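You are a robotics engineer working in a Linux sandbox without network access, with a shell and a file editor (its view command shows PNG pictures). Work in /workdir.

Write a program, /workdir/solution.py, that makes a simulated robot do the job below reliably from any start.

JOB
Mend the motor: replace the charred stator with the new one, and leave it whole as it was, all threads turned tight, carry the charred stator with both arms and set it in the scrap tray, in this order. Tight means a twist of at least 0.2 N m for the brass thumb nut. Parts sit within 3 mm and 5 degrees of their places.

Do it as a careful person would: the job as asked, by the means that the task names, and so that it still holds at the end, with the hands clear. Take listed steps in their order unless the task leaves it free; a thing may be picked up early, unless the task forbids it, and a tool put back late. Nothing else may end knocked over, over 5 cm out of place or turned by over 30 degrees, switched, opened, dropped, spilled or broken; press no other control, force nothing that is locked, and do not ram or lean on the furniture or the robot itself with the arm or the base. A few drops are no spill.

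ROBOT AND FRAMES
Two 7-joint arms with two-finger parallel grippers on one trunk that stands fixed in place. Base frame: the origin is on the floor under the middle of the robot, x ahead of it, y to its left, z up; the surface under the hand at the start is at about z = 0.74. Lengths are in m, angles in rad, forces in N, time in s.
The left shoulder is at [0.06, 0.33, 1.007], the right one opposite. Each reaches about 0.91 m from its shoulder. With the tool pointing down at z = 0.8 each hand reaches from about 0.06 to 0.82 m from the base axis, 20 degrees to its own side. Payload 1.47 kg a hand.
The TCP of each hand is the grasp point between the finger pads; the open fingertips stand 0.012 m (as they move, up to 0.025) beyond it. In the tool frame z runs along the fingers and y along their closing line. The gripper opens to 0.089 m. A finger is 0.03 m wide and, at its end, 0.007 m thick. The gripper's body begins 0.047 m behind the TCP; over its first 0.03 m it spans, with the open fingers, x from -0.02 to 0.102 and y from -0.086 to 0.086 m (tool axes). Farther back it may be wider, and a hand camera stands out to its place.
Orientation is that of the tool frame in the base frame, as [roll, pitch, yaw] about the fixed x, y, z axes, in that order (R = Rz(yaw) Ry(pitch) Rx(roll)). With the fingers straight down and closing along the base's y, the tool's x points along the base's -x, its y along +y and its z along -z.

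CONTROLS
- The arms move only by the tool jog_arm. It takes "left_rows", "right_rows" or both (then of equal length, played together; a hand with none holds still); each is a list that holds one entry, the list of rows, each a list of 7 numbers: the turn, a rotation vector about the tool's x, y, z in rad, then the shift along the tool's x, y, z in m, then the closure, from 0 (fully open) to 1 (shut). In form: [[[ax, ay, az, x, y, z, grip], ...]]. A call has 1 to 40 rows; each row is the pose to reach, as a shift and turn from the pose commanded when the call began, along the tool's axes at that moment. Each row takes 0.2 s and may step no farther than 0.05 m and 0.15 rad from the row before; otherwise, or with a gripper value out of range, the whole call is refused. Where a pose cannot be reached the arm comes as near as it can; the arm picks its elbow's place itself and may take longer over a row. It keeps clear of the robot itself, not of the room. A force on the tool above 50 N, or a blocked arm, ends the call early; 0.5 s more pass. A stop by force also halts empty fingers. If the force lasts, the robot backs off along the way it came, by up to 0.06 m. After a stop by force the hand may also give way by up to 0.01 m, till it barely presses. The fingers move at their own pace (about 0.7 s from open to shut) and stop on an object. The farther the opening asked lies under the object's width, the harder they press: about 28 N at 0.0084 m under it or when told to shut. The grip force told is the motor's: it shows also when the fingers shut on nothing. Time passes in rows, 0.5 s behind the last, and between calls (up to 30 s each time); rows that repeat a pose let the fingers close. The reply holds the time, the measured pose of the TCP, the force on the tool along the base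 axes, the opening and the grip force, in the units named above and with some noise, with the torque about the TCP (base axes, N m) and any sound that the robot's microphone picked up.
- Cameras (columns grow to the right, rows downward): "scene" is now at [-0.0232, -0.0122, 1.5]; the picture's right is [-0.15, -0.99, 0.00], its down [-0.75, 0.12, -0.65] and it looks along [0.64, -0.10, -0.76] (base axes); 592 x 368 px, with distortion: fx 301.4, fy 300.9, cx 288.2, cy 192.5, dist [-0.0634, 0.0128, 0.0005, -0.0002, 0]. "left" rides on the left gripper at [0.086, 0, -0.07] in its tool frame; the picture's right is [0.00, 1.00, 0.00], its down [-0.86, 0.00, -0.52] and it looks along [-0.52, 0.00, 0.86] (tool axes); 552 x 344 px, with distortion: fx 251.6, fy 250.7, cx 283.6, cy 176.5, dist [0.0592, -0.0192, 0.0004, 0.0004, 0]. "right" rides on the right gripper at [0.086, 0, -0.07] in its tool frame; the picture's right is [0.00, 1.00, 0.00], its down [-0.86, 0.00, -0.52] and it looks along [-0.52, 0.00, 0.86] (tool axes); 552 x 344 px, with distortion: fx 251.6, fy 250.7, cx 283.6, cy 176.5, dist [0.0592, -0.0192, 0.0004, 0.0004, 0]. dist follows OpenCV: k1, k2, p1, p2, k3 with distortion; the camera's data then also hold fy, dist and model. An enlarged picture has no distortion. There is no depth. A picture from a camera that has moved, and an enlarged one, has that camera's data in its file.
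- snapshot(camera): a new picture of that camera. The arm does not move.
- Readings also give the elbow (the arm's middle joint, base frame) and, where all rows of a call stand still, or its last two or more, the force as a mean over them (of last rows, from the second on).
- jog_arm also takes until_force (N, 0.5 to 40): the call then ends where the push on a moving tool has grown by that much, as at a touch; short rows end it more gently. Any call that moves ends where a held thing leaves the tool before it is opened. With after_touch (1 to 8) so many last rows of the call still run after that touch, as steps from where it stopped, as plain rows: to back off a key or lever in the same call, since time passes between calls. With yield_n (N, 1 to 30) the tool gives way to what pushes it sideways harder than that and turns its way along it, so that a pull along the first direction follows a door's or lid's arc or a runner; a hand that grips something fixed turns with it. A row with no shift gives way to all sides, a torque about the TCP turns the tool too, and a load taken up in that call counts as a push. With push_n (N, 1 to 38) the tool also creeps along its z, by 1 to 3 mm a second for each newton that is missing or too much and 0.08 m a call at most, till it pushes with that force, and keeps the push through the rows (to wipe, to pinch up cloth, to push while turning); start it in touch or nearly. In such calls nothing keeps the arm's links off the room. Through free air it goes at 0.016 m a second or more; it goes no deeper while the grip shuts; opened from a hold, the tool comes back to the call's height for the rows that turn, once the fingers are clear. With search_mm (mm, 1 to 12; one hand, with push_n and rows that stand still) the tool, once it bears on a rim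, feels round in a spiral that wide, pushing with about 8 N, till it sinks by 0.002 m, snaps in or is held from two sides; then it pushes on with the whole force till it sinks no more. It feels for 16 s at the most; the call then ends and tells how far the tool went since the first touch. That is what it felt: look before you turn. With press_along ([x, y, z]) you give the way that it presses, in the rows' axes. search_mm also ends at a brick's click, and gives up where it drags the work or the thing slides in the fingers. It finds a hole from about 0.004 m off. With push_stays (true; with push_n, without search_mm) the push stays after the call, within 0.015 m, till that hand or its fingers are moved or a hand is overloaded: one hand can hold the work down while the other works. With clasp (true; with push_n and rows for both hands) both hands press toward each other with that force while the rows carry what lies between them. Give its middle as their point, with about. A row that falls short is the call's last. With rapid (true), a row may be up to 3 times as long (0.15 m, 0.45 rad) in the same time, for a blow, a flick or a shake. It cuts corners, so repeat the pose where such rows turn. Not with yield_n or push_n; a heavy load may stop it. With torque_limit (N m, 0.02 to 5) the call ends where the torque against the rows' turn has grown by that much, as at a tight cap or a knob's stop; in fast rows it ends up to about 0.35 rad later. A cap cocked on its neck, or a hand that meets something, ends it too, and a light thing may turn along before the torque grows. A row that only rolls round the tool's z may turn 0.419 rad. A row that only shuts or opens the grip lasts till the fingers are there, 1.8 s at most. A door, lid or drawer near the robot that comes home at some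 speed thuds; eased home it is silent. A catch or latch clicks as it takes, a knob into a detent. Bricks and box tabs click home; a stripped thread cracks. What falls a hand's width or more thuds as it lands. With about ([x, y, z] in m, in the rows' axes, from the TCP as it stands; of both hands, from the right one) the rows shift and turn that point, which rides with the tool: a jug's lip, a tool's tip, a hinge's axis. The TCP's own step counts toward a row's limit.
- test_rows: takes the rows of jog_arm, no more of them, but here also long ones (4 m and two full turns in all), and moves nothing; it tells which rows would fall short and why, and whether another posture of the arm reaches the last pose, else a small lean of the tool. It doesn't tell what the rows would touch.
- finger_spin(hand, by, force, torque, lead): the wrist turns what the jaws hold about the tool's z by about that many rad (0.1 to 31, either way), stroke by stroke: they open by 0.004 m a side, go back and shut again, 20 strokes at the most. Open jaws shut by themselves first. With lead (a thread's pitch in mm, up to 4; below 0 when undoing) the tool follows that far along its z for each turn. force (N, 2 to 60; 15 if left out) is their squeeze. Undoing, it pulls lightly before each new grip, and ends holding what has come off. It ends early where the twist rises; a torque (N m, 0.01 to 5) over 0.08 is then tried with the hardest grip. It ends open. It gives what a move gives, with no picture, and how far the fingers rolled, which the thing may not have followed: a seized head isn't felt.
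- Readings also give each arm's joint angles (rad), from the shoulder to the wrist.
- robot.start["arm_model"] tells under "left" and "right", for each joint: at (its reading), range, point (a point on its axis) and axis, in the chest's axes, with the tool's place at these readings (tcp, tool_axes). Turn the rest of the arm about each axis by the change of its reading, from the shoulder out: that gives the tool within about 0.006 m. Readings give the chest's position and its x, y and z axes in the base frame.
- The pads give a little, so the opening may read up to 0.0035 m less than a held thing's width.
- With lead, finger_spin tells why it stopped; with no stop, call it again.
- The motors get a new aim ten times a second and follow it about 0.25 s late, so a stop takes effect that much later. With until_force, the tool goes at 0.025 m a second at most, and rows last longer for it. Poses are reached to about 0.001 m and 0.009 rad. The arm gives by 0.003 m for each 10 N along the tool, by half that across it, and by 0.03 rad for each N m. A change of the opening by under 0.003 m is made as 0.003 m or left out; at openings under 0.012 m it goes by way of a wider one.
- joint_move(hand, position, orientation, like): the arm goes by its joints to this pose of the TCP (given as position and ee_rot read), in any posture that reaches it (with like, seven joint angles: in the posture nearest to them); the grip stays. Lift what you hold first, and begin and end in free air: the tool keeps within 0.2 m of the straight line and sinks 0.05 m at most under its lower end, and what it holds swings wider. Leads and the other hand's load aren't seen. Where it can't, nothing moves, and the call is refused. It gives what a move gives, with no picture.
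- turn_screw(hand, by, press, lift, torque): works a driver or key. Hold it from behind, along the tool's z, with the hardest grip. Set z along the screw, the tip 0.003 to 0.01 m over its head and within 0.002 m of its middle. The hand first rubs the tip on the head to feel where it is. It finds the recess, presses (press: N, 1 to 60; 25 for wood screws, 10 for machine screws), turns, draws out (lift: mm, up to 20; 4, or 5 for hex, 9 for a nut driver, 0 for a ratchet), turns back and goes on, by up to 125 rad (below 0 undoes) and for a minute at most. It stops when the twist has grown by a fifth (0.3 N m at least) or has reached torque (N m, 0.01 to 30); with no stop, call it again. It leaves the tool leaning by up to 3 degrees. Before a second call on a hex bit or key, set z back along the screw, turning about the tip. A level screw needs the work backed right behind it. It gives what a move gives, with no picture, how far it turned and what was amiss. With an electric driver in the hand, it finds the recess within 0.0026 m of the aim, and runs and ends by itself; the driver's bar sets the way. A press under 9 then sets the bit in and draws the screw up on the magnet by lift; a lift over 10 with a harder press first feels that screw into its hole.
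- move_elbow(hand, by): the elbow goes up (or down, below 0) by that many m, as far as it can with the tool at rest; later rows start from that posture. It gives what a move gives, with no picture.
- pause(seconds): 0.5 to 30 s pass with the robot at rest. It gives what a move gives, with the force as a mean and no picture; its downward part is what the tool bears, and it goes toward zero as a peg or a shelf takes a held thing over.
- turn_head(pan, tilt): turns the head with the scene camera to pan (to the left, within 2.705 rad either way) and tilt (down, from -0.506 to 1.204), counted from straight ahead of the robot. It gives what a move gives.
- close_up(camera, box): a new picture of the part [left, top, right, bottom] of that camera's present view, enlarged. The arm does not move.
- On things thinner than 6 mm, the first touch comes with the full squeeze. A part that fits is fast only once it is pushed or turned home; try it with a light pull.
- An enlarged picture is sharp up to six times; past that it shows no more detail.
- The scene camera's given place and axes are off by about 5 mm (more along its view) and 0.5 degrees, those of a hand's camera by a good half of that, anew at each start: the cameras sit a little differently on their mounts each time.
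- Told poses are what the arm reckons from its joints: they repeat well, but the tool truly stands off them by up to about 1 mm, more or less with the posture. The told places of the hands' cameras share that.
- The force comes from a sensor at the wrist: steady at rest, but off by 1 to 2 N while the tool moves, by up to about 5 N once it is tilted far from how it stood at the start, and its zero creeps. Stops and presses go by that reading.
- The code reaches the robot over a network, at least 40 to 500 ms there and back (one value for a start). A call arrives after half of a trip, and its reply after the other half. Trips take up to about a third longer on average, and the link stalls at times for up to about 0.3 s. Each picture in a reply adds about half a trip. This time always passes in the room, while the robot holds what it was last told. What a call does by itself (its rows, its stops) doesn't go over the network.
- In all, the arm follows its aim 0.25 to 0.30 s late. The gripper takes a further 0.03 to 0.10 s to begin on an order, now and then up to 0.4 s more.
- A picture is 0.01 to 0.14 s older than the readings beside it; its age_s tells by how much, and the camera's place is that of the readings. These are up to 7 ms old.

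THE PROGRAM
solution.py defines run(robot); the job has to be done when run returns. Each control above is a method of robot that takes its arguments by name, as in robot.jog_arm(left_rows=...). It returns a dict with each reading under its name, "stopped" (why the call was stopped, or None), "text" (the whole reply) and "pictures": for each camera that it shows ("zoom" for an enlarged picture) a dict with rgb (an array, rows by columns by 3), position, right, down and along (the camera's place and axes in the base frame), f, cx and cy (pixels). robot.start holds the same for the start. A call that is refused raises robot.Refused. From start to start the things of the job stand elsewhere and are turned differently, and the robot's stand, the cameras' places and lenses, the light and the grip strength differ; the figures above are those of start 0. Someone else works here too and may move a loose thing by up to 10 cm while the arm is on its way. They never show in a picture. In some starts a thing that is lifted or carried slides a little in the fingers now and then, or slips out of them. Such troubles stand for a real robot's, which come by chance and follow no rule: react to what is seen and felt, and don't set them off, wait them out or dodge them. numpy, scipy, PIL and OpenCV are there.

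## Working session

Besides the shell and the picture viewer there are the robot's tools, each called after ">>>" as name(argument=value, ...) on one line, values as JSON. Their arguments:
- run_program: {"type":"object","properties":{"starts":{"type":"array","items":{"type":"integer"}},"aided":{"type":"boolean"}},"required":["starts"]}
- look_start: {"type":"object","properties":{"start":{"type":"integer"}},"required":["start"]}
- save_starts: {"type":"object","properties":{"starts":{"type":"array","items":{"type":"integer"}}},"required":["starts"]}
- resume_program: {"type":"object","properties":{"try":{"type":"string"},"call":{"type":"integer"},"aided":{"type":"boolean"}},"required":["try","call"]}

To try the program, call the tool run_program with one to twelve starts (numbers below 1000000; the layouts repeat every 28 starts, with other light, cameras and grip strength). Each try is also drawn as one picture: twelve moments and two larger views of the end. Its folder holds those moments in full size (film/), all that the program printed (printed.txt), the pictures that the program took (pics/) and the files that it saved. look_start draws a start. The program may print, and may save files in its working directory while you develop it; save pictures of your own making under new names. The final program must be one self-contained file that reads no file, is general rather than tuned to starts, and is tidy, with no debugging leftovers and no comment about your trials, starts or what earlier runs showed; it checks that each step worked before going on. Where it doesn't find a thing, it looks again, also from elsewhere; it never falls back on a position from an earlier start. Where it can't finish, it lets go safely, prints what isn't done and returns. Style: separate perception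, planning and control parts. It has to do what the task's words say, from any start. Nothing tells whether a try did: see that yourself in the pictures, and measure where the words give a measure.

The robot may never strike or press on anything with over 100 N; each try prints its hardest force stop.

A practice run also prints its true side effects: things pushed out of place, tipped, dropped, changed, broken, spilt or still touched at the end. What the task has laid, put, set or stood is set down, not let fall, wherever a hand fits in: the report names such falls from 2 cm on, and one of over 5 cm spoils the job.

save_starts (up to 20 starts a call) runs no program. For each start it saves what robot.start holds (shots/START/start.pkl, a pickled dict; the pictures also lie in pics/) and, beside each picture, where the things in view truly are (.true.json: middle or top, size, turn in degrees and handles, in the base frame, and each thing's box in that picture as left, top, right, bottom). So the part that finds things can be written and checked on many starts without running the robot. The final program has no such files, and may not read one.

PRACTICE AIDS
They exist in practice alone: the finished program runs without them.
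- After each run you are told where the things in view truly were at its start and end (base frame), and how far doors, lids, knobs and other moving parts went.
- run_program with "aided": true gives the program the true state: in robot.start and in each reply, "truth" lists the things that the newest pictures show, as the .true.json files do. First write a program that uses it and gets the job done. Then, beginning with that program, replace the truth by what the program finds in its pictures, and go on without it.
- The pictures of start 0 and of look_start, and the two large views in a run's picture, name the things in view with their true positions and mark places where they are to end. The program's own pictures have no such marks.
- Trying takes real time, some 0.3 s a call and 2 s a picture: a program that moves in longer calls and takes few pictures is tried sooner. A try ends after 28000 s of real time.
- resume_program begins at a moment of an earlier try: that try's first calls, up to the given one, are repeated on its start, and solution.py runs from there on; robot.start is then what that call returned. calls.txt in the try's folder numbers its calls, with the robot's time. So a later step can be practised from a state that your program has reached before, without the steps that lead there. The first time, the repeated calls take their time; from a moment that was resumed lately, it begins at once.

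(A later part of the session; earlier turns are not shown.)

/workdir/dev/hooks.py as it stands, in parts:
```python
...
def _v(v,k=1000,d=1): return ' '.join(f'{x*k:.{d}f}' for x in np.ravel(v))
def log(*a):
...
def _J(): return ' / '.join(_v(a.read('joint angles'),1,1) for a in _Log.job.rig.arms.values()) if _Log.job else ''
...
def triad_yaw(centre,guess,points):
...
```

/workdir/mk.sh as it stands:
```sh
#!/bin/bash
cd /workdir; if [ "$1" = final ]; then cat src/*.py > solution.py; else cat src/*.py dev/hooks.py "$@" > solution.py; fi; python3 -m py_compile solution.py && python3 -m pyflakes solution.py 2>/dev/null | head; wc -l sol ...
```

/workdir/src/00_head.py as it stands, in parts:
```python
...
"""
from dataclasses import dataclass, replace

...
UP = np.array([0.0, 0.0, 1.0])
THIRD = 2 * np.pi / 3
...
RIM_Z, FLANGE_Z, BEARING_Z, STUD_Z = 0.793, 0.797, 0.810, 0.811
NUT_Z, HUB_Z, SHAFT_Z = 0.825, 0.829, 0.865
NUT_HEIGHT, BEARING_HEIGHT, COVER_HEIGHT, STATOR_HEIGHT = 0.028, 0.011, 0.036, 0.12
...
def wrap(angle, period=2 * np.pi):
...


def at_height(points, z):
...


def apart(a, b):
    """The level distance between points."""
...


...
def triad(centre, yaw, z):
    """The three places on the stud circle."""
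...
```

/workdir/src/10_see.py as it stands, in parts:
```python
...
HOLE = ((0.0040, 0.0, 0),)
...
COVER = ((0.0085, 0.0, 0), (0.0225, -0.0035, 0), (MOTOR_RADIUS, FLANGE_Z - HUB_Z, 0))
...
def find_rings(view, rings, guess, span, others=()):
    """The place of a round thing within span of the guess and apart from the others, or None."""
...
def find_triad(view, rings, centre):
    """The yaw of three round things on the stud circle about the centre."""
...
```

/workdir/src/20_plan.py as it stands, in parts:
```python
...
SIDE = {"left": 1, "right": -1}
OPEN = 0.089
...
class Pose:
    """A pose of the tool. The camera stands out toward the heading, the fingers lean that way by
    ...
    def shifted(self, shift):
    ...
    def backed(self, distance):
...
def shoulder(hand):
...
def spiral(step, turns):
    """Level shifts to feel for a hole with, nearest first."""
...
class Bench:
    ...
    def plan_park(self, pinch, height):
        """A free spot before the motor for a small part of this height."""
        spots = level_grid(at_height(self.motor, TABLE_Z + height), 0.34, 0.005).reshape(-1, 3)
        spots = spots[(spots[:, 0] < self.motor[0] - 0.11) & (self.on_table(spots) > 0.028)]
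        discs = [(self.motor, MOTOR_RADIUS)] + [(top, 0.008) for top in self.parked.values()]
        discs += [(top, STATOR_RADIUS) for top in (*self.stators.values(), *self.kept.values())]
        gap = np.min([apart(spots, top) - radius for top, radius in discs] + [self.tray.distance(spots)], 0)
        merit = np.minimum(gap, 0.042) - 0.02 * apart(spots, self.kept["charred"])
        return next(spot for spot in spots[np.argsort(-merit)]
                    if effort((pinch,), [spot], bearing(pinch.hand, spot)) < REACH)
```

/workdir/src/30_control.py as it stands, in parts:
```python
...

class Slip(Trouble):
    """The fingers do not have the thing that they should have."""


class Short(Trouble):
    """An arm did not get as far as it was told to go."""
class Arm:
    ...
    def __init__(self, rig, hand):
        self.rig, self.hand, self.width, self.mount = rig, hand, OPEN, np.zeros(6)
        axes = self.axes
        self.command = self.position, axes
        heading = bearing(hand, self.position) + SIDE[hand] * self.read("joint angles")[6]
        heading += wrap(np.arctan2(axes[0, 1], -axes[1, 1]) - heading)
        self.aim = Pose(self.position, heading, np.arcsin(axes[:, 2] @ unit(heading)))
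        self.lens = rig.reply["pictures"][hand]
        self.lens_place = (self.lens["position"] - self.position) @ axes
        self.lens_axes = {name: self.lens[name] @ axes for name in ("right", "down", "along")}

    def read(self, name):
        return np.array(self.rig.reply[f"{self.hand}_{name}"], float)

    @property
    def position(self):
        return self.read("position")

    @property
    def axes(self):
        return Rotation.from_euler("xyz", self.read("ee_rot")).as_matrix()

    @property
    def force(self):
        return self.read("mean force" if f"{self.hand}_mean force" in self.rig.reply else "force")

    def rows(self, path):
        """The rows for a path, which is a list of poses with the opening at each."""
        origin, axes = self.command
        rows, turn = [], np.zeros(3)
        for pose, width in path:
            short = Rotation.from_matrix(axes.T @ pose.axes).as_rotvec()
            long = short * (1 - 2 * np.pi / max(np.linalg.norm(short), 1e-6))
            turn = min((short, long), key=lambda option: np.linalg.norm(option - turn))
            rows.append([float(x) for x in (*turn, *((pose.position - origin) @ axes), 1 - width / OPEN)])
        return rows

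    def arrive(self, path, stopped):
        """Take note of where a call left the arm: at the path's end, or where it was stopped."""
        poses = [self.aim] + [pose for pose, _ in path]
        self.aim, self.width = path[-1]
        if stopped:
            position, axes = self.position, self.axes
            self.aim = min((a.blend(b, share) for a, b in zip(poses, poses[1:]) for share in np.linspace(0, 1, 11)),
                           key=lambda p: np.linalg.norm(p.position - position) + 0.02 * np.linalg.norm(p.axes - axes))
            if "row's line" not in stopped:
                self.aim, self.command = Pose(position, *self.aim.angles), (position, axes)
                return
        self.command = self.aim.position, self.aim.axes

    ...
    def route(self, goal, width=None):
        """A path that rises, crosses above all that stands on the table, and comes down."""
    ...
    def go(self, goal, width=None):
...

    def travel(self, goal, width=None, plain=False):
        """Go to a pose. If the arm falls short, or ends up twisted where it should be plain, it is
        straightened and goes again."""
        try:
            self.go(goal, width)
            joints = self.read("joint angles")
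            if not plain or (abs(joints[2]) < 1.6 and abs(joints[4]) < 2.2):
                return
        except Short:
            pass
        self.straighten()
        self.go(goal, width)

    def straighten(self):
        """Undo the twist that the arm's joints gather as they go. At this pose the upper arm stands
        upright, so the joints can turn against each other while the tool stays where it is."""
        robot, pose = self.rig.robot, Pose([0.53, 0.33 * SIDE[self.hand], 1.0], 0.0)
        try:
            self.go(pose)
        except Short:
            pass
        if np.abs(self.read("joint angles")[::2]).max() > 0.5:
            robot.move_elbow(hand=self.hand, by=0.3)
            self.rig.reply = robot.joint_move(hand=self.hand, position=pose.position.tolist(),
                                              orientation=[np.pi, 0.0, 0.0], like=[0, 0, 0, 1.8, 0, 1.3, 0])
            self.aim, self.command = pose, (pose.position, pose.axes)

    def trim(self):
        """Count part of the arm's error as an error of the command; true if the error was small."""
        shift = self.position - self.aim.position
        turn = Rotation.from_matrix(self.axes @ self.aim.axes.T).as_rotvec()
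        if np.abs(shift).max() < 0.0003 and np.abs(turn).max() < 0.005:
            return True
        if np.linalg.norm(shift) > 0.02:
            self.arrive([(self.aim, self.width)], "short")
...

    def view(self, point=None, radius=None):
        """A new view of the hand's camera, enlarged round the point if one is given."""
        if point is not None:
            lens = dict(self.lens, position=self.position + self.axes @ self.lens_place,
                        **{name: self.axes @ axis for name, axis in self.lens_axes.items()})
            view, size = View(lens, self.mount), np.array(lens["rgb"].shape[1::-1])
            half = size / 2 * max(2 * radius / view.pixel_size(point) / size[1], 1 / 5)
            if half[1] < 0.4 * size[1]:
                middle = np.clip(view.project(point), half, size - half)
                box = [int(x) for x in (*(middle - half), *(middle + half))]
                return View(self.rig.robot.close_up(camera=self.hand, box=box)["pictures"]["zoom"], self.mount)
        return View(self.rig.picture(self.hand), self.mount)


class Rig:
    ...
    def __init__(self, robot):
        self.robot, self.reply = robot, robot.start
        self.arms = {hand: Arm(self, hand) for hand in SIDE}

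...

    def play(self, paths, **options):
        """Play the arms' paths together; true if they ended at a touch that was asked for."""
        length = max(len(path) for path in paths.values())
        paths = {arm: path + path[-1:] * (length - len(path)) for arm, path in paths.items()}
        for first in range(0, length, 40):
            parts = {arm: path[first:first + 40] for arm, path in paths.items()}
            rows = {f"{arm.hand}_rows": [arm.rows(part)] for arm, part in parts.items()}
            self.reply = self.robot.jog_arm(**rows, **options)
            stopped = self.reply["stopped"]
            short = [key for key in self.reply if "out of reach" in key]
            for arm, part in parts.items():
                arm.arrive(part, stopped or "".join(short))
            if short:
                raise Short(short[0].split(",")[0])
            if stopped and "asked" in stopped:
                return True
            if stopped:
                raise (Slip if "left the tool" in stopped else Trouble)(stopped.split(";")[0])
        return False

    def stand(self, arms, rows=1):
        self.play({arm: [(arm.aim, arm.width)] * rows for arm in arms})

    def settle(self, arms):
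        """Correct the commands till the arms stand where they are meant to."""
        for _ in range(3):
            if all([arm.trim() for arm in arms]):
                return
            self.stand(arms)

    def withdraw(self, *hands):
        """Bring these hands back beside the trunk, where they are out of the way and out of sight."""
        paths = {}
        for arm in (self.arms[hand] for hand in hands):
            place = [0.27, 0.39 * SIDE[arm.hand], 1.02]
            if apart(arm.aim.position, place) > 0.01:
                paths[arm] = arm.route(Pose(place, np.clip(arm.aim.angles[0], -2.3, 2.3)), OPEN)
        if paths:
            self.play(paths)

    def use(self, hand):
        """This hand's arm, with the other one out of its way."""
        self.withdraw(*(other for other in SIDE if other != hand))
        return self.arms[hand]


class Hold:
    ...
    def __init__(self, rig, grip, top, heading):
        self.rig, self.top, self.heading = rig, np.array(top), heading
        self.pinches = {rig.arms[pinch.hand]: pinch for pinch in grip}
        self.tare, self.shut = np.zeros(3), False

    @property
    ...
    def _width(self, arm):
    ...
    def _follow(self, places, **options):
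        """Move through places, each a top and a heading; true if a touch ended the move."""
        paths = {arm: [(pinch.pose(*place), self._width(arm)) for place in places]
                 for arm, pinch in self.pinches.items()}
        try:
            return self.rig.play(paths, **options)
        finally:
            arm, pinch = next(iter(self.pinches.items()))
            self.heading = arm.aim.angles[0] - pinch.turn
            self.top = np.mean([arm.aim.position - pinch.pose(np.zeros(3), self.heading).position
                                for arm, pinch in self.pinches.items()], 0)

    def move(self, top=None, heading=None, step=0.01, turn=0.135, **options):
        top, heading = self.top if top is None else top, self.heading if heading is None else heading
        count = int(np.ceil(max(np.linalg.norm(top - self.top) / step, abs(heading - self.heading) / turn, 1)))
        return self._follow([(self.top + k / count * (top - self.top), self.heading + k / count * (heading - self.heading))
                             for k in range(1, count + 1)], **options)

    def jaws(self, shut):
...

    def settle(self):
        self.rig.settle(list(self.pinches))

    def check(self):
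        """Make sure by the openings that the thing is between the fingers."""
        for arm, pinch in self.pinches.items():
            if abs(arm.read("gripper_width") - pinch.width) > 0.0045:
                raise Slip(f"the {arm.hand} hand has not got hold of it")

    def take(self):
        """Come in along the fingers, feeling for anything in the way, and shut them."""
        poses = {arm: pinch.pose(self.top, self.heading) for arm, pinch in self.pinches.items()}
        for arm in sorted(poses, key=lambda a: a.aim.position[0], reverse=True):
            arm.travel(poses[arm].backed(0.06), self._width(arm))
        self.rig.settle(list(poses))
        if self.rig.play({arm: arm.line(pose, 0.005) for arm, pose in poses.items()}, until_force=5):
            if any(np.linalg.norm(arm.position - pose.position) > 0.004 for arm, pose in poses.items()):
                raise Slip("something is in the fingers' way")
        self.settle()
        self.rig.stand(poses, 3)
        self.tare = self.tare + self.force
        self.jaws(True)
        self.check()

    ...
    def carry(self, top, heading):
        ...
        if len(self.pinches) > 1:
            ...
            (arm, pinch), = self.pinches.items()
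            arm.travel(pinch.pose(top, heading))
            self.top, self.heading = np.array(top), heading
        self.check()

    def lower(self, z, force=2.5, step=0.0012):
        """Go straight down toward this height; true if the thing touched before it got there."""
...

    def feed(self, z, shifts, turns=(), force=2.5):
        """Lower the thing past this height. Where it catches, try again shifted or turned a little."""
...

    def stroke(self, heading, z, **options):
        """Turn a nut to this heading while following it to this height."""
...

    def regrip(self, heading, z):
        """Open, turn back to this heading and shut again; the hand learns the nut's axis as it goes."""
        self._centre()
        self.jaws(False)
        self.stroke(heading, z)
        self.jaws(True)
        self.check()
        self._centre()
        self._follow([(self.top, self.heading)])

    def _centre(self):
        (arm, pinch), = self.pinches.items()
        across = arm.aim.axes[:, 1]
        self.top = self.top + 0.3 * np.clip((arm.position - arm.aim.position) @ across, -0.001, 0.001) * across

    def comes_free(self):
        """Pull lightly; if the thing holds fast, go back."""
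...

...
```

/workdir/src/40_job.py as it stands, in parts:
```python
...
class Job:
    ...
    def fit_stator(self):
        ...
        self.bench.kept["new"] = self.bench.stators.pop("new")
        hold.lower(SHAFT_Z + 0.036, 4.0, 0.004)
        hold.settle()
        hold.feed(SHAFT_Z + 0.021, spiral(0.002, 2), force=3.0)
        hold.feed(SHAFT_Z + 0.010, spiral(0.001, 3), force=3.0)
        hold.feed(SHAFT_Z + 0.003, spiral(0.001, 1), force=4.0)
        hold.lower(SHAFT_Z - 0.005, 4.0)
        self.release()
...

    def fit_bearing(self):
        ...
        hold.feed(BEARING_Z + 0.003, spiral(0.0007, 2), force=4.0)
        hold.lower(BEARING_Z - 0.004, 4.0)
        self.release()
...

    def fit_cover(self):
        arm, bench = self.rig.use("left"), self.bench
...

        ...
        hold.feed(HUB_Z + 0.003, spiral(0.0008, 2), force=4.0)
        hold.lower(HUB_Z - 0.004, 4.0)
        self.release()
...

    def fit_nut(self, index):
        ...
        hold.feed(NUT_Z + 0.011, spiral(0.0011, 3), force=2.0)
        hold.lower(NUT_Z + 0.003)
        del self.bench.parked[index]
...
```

```bash
cd /workdir && cat > dev/g2.py <<'E'
def ONLY(job,S):
    def f():
        rig=job.rig
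        rig.withdraw(*SIDE); log('rest',_J())
        for hand in ('right','left'):
            arm=rig.arms[hand]; s=-SIDE[hand]
            def J(n): log(n,_v(arm.read('joint angles'),1,1),'e',_v(arm.position-arm.aim.position))
            for like in ([2.6,0,-2.6,2,0,1.2,0],[-2.6,0,2.6,2,0,1.2,0],[2.0,-1,-1.9,2,-1.2,1.3,0.5],[0,0,0,2,3,-1.2,3]):
                arm.straighten(); J('straight')
                try: rig.reply=rig.robot.joint_move(hand=hand,position=arm.aim.position.tolist(),orientation=[np.pi,0,0],like=like)
                except rig.robot.Refused as e: log('refused',str(e)[:150])
                arm.go(Pose([.65,-.1*s,.93],0.4*s,.0)); J('  far')
                if like[0]>2.5 and hand=='right':
                    try: arm.go(Pose([.45,.22*s,.93],0.9*s,.5))
                    except Short as e: J(repr(e))
            arm.straighten(); J('straight')
            rig.withdraw(hand); J('rest')
    return [('x',f)]
E
./mk.sh dev/g2.py
```

```text
1580 solution.py
```

>>> run_program(starts=[14])

```text
start 14: the program ran to its end; ended at 123 s after 44 calls; force stops 0; side effects: none; picture: runs/026_start14/film.png
truly, at the start (base frame, m): new stator middle [0.653, -0.239, 0.814], turned -89.0 degrees; maroon top cover middle [0.655, -0.03, 0.811], turned -90.0 degrees; brass thumb nut middle [0.743, -0.03, 0.811], turned -90.0 degrees; brass thumb nut middle [0.611, 0.046, 0.811], turned -90.0 degrees; brass thumb nut middle [0.611, -0.106, 0.811], turned -90.0 degrees; charred stator middle [0.655, -0.03, 0.805], turned -90.0 degrees; scrap top [0.732, 0.294, 0.744], turned -94.0 degrees; round stator block middle [0.653, -0.239, 0.755], turned -89.0 degrees; maroon motor housing middle [0.655, -0.03, 0.775], turned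 -90.0 degrees
truly, at the end (base frame, m): new stator middle [0.653, -0.239, 0.814], turned -89.0 degrees; maroon top cover middle [0.655, -0.03, 0.811], turned -90.0 degrees; brass thumb nut middle [0.743, -0.03, 0.811], turned -90.0 degrees; brass thumb nut middle [0.611, 0.046, 0.811], turned -90.0 degrees; brass thumb nut middle [0.611, -0.106, 0.811], turned -90.0 degrees; charred stator middle [0.655, -0.03, 0.805], turned -90.0 degrees; scrap top [0.732, 0.294, 0.744], turned -94.0 degrees
The motor is mended and the charred stator is in the scrap tray.
```

```bash
cd /workdir; cut -c1-220 runs/026_start14/log.txt
```

```text
[0 t0] ===== x
[1 t3] rest 0.2 -1.0 -0.3 2.6 -0.3 1.5 -2.2 / 0.7 -1.2 -0.6 2.6 -0.5 1.7 -1.9
[3 t8] move_elbow r 0.6 -0.0 -0.6 2.0 -0.0 1.2 0.0 at 530 -330 1000 dt 1.2
[4 t8] joint_move r 0.6 -0.0 -0.6 2.0 -0.0 1.2 0.0 at 530 -330 1000 dt 3.0
[4 t11] straight 0.6 -0.0 -0.6 2.0 -0.0 1.2 0.0 e -0.2 0.0 -0.4
[5 t11] joint_move r -0.8 -0.0 0.8 2.0 0.0 1.2 -0.0 at 530 -330 1001 dt 3.2
[6 t17]   far -0.1 0.7 0.7 1.3 -0.5 1.3 0.2 e 0.1 0.1 0.4
[9 t27] move_elbow r -0.7 -0.0 0.7 2.0 0.0 1.2 -0.0 at 530 -330 1001 dt 1.2
[10 t27] joint_move r -0.2 -0.0 0.2 2.0 0.0 1.2 0.0 at 530 -330 1000 dt 3.2
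[10 t30] straight -0.2 -0.0 0.2 2.0 0.0 1.2 0.0 e 0.1 -0.2 -0.2
[11 t30] joint_move r 0.8 -0.0 -0.8 2.0 -0.0 1.2 0.0 at 530 -330 1000 dt 3.6
[12 t36]   far 0.8 0.7 -0.6 1.3 0.4 1.3 -0.2 e -0.1 0.5 1.3
[14 t40] move_elbow r 0.8 -0.0 -0.8 2.0 -0.0 1.2 0.0 at 530 -330 1000 dt 1.2
[15 t40] joint_move r 0.4 -0.0 -0.4 2.0 -0.0 1.2 0.0 at 530 -330 1000 dt 3.3
[15 t43] straight 0.4 -0.0 -0.4 2.0 -0.0 1.2 0.0 e -0.1 0.1 0.2
[16 t43] joint_move r 1.7 -0.7 -1.4 1.9 -0.7 1.4 0.5 at 530 -330 999 dt 2.6
[17 t49]   far 2.8 -1.0 -1.9 1.3 -0.9 1.5 0.4 e -0.2 -0.3 0.3
[19 t52] move_elbow r 1.5 -0.2 -1.4 2.0 -0.2 1.2 0.1 at 530 -330 1000 dt 1.6
[20 t52] joint_move r 0.2 -0.0 -0.2 2.0 -0.0 1.2 0.0 at 530 -330 1000 dt 4.4
[20 t56] straight 0.2 -0.0 -0.2 2.0 -0.0 1.2 0.0 e 0.2 0.0 -0.3
[21 t56] joint_move r 0.2 -0.0 -0.2 2.0 -0.0 1.2 0.0 at 530 -330 1000 dt 1.3
[22 t61]   far 0.4 0.6 -0.0 1.3 0.0 1.2 -0.0 e -0.3 0.1 -0.2
[23 t64] straight 0.2 -0.0 -0.2 2.0 -0.0 1.2 0.0 e -0.2 -0.1 0.4
[24 t67] rest 0.1 -1.0 -0.2 2.6 -0.2 1.5 -0.0 e -0.2 0.2 -0.4
[25 t72] straight -0.0 -0.0 0.0 2.0 0.0 1.2 -0.0 e 0.1 -0.6 0.0
[26 t72] joint_move l -0.9 -0.0 0.9 2.0 0.0 1.2 -0.0 at 530 330 1000 dt 3.9
[27 t79]   far -0.2 0.8 0.8 1.3 -0.5 1.3 0.3 e 0.1 -0.6 0.1
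[29 t82] move_elbow l -0.9 -0.0 0.9 2.0 0.0 1.2 -0.0 at 530 330 1001 dt 1.2
[30 t82] joint_move l -0.5 -0.0 0.5 2.0 0.0 1.2 -0.0 at 530 330 1000 dt 3.3
[30 t86] straight -0.5 -0.0 0.5 2.0 0.0 1.2 -0.0 e -0.2 0.5 0.5
[31 t86] joint_move l 0.8 -0.0 -0.8 2.0 -0.0 1.2 0.0 at 530 330 1000 dt 3.3
[32 t92]   far 0.7 0.7 -0.5 1.3 0.3 1.3 -0.2 e 0.3 -0.1 0.7
[34 t95] move_elbow l 0.8 -0.0 -0.8 2.0 -0.0 1.2 0.0 at 530 330 1000 dt 1.2
[35 t95] joint_move l 0.3 -0.0 -0.3 2.0 -0.0 1.2 0.0 at 530 330 1000 dt 3.2
[35 t99] straight 0.3 -0.0 -0.3 2.0 -0.0 1.2 0.0 e 0.0 -0.4 0.0
[36 t99] joint_move l 1.7 -0.7 -1.4 1.9 -0.7 1.4 0.5 at 530 330 1000 dt 2.9
[37 t105]   far 2.8 -1.0 -1.9 1.3 -0.9 1.5 0.4 e 0.2 -0.3 0.0
[39 t108] move_elbow l 1.5 -0.2 -1.4 2.0 -0.2 1.2 0.1 at 530 330 1000 dt 1.6
[40 t108] joint_move l 0.1 -0.0 -0.1 2.0 0.0 1.2 -0.0 at 530 331 1000 dt 4.4
[40 t112] straight 0.1 -0.0 -0.1 2.0 0.0 1.2 -0.0 e -0.1 0.6 -0.4
[41 t112] joint_move l 0.1 -0.0 -0.1 2.0 0.0 1.2 0.0 at 530 330 1000 dt 1.1
[42 t116]   far 0.3 0.6 0.2 1.3 -0.1 1.2 0.0 e 0.3 -0.7 -0.3
[43 t120] straight -0.0 -0.0 0.0 2.0 0.0 1.2 -0.0 e -0.7 -0.2 0.3
[44 t123] rest -0.1 -1.0 -0.1 2.6 -0.1 1.5 -0.2 e -0.2 0.0 -0.6
[44 t123] END
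```

```bash
cd /workdir
python3 - <<'E'
p='src/30_control.py'; s=open(p).read()
def cut(a,b,new):
    global s
    i=s.index(a); j=s.index(b,i); s=s[:i]+new+s[j:]
s=s.replace('''class Slip(Trouble):
    """The fingers do not have the thing that they should have."""
''','''class Slip(Trouble):
    """The fingers do not have the thing as they should have it."""
''')
s=s.replace("""        self.rig, self.hand, self.width, self.mount = rig, hand, OPEN, np.zeros(6)
        axes = self.axes
""","""        self.rig, self.hand, self.width, self.mount = rig, hand, OPEN, np.zeros(6)
        self.resting, axes = False, self.axes
""")
cut("    def rows(self, path):","    def arrive(",'''    def error(self, pose):
        """The shift and the turn from this pose to the measured one."""
        return self.position - pose.position, Rotation.from_matrix(self.axes @ pose.axes.T).as_rotvec()

    def misses(self, pose):
        shift, turn = self.error(pose)
        return np.linalg.norm(shift) > 0.008 or np.linalg.norm(turn) > 0.06

    def rows(self, path, lead):
        """The rows for a path, which is a list of poses with the opening at each. The way to the
        first pose is split into lead rows."""
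        origin, axes = self.command
        rows, turn = [], np.zeros(3)
        for pose, width in path:
            short = Rotation.from_matrix(axes.T @ pose.axes).as_rotvec()
            long = short * (1 - 2 * np.pi / max(np.linalg.norm(short), 1e-6))
            turn = min((short, long), key=lambda option: np.linalg.norm(option - turn))
            rows.append([float(x) for x in (*turn, *((pose.position - origin) @ axes), 1 - width / OPEN)])
        return [[x * k / lead for x in rows[0][:6]] + rows[0][6:] for k in range(1, lead)] + rows

''')
cut("    def travel(self, goal","    def view(",'''    def travel(self, goal, width=None, plain=False):
        """Go to a pose. If the arm falls short, or ends up twisted where it should be plain, it is
        straightened and goes again."""
        if self.resting:
            self.straighten()
        try:
            self.go(goal, width)
            joints = self.read("joint angles")
            if not plain or (abs(joints[2]) < 1.6 and abs(joints[4]) < 2.2):
                return
        except Short:
            pass
        self.straighten()
        self.go(goal, width)

    def straighten(self):
        """Undo the twist that the arm's joints gather as they go. At this pose the upper arm stands
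        upright, so the joints can turn against each other while the tool stays where it is."""
        robot, pose = self.rig.robot, Pose([0.53, 0.33 * SIDE[self.hand], 1.0], 0.0)
        self.resting = False
        with suppress(Short):
            self.go(pose)
        if self.misses(pose) or np.abs(self.read("joint angles")[::2]).max() > 0.7:
            robot.move_elbow(hand=self.hand, by=0.3)
            self.rig.reply = robot.joint_move(hand=self.hand, position=pose.position.tolist(),
                                              orientation=[np.pi, 0.0, 0.0], like=[0, 0, 0, 2.0, 0, 1.2, 0])
            self.aim, self.command = pose, (pose.position, pose.axes)

    def trim(self, shift, turn):
        """Count part of an error as an error of the command, which the next rows then make good."""
        self.command = (self.command[0] + 0.6 * np.clip(shift, -0.004, 0.004),
                        Rotation.from_rotvec(0.6 * np.clip(turn, -0.02, 0.02)).as_matrix() @ self.command[1])

''')
s=s.replace("self.robot, self.reply = robot, robot.start","self.robot, self.reply, self.astray = robot, robot.start, False")
cut("    def play(self, paths","    def use(",'''    def play(self, paths, **options):
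        """Play the arms' paths together; true if they ended at a touch that was asked for."""
        length = max(len(path) for path in paths.values())
        paths = {arm: path + path[-1:] * (length - len(path)) for arm, path in paths.items()}
        for first in range(0, length, 37):
            parts = {arm: path[first:first + 37] for arm, path in paths.items()}
            rows = {f"{arm.hand}_rows": [arm.rows(part, 4 if self.astray else 1)] for arm, part in parts.items()}
            self.reply = self.robot.jog_arm(**rows, **options)
            stopped = self.reply["stopped"]
            short = "out of reach" in self.reply["text"] and any(arm.misses(part[-1][0]) for arm, part in parts.items())
            for arm, part in parts.items():
                arm.arrive(part, stopped or ("out of reach" if short else None))
            touched = bool(stopped) and "asked" in stopped
            self.astray = not touched and bool(stopped or short)
            if touched:
                return True
            if stopped:
                raise (Slip if "left the tool" in stopped else Trouble)(stopped.split(";")[0])
            if short:
                raise Short("an arm does not reach its place")
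        return False

    def stand(self, arms, rows=1):
        self.play({arm: [(arm.aim, arm.width)] * rows for arm in arms})

    def settle(self, arms):
        """Correct the commands till the free arms stand where they are meant to."""
        for _ in range(3):
            errors = {arm: arm.error(arm.aim) for arm in arms}
            if all(np.abs(shift).max() < 0.0004 and np.abs(turn).max() < 0.005 for shift, turn in errors.values()):
                return
            for arm in arms:
                arm.trim(*errors[arm])
            self.stand(arms)
        if any(arm.misses(arm.aim) for arm in arms):
            raise Short("an arm does not come to its place")

    def withdraw(self, *hands):
        """Bring these hands back beside the trunk, where they are out of the way and out of sight."""
        arms = [self.arms[hand] for hand in hands if not self.arms[hand].resting]
        goals = {arm: Pose([0.27, 0.39 * SIDE[arm.hand], 1.02], np.clip(arm.aim.angles[0], -2.0, 2.0)) for arm in arms}
        try:
            if arms:
                self.play({arm: arm.route(goals[arm], OPEN) for arm in arms})
        except Short:
            for arm in arms:
                arm.travel(goals[arm], OPEN)
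        for arm in arms:
            arm.resting = True

''')
s=s.replace('''        self.tare, self.shut = np.zeros(3), False
''','''        self.tare, self.shut, self.origin = np.zeros(3), False, (self.top, heading)
''')
cut("    def settle(self):\n        self.rig.settle(list(self.pinches))","    def check(",'''    @property
    def error(self):
        """How far the thing stands from where it is meant to, by the arms' own reckoning."""
        return np.mean([arm.error(arm.aim)[0] for arm in self.pinches], 0)

    def trim(self):
        """Correct the commands for the next move; two hands on one thing get the same correction."""
        shift = self.error
        for arm in self.pinches:
            arm.trim(shift, arm.error(arm.aim)[1] if len(self.pinches) == 1 else np.zeros(3))

''')
s=s.replace("arm.travel(poses[arm].backed(0.06), self._width(arm))","arm.travel(poses[arm].backed(0.06), self._width(arm), plain=True)")
s=s.replace("""                raise Slip("something is in the fingers' way")
        self.settle()""","""                raise Slip("something is in the fingers' way")
        self.rig.settle(list(poses))""")
s=s.replace("""            arm.travel(pinch.pose(top, heading))
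            self.top, self.heading = np.array(top), heading
""","""            try:
                arm.travel(pinch.pose(top, heading), plain=True)
            finally:
                self._take_note()
""")
cut("        finally:\n            arm, pinch = next(","    def move(",'''        finally:
            self._take_note()

    def _take_note(self):
        arm, pinch = next(iter(self.pinches.items()))
        self.heading = arm.aim.angles[0] - pinch.turn
        self.top = np.mean([arm.aim.position - pinch.pose(np.zeros(3), self.heading).position
                            for arm, pinch in self.pinches.items()], 0)

''')
cut("    def feed(self","    def stroke(",'''    def creep(self, z, force=2.5, stages=(0.004, 0.002, 0.0)):
        """Lower the thing to this height in stages, so that the arms' drag is made good on the way."""
        for stage in stages:
            if z + stage < self.top[2] - 0.0005:
                if self.lower(z + stage, force, 0.003):
                    return True
                self.trim()
        return False

    def feed(self, gate, shifts, force=2.5):
        """Lower the thing past the height at which it could catch. If it does, try it shifted."""
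        middle = self.top
        for index, shift in enumerate(shifts):
            if index:
                over = max(self.top[2], gate) + 0.004
                self._follow([(at_height(place, over), self.heading) for place in (self.top, middle + shift)])
                self.check()
            if not (self.creep(gate + 0.002, force, (0.0,) if index else (0.004, 0.002, 0.0))
                    or self.lower(gate - 0.0045, force)):
                return
        raise Slip("it does not go in")

''')
cut("    def regrip(self","    def comes_free(",'''    def regrip(self, heading, z):
        """Open, turn back to this heading and shut again. The side force that the nut puts on the
        fingers tells where its axis is, and the hand gives way to it."""
        force = self.force
        self.jaws(False)
        self._give_way(force - self.force)
        self.stroke(heading, z)
        force = self.force
        self.jaws(True)
        self.check()
        self._give_way(self.force - force)

    def _give_way(self, force):
        self.top = self.top + 0.00012 * at_height(np.clip(force, -5, 5), 0.0)

''')
open(p,'w').write(s)

p='src/00_head.py'; s=open(p).read()
s=s.replace("from dataclasses import","from contextlib import suppress\nfrom dataclasses import")
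open(p,'w').write(s)

p='src/20_plan.py'; s=open(p).read()
s=s.replace('''        merit = np.minimum(gap, 0.042) - 0.02 * apart(spots, self.kept["charred"])
''','''        cramped = np.maximum(0.47 - apart(spots, shoulder(pinch.hand)), 0)
        across = np.maximum(-SIDE[pinch.hand] * spots[:, 1] - 0.13, 0)
        merit = np.minimum(gap, 0.042) - 0.02 * apart(spots, self.kept["charred"]) - 0.1 * (cramped + across)
''')
open(p,'w').write(s)

p='src/40_job.py'; s=open(p).read()
cut("        hold.lower(SHAFT_Z + 0.036","        hold.lower(SHAFT_Z - 0.005",'''        hold.feed(SHAFT_Z + 0.026, spiral(0.002, 2), 3.0)
        hold.feed(SHAFT_Z + 0.016, spiral(0.0012, 3), 3.0)
        hold.feed(SHAFT_Z + 0.0075, spiral(0.001, 1), 4.0)
''')
cut("        hold.settle()\n        hold.feed(SHAFT_Z + 0.004","        hold.lower(BEARING_Z - 0.004",'''        hold.feed(SHAFT_Z + BEARING_HEIGHT, spiral(0.0009, 3), 2.0)
        hold.feed(BEARING_Z + 0.0075, spiral(0.0007, 2), 4.0)
''')
cut("        hold.settle()\n        view = arm.view()","        hold.lower(HUB_Z - 0.004",'''        self.align_cover(shaft)
        hold.feed(SHAFT_Z + HUB_Z - BEARING_Z, spiral(0.0013, 2))
        gate = HUB_Z + STUD_Z - RIM_Z
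        for shift in spiral(0.0008, 1):
            hold.creep(gate + 0.005, 4.0)
            self.align_cover(shaft + shift)
            if not (hold.creep(gate + 0.002, stages=(0.0,)) or hold.lower(gate - 0.005)):
                break
            hold.move(at_height(hold.top, max(hold.top[2], gate) + 0.008), step=0.003)
        else:
            raise Slip("the cover does not go over the studs")
        hold.feed(HUB_Z + 0.0075, spiral(0.0008, 2), 4.0)
''')
s=s.replace('''    def fit_cover(self):''','''    def align_cover(self, shaft):
        """See how the cover sits in the hand; bring its middle over the shaft, its holes over the studs."""
        hold, yaw = self.hold, self.bench.yaw
        view, error = self.rig.arms["left"].view(), hold.error
        hub = find_rings(view, COVER, hold.top + error, 0.008)
        if hub is not None:
            flange = hub + (FLANGE_Z - HUB_Z) * UP
            yaw += wrap(find_triad(view, HOLE, flange) - yaw, THIRD)
            yaw = triad_yaw(flange, yaw, [find_rings(view, HOLE, hole, 0.003) for hole in triad(flange, yaw, flange[2])])
        if hub is None or yaw is None or abs(yaw - self.bench.yaw) > 0.3:
            raise Slip("the cover does not sit in the hand as it should")
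        hold.move(hold.top + at_height(shaft - hub + 0.4 * error, 0.0), hold.heading + self.bench.yaw - yaw)

    def fit_cover(self):''')
cut("        hold.settle()\n        hold.feed(NUT_Z + 0.011","        hold.lower(NUT_Z + 0.003)",'''        hold.feed(STUD_Z + NUT_HEIGHT, spiral(0.0011, 3), 2.0)
''')
open(p,'w').write(s)
E
grep -n "settle" src/*.py
```

```text
src/30_control.py:182:    def settle(self, arms):
src/30_control.py:275:        self.rig.settle(list(poses))
src/30_control.py:279:        self.rig.settle(list(poses))
```

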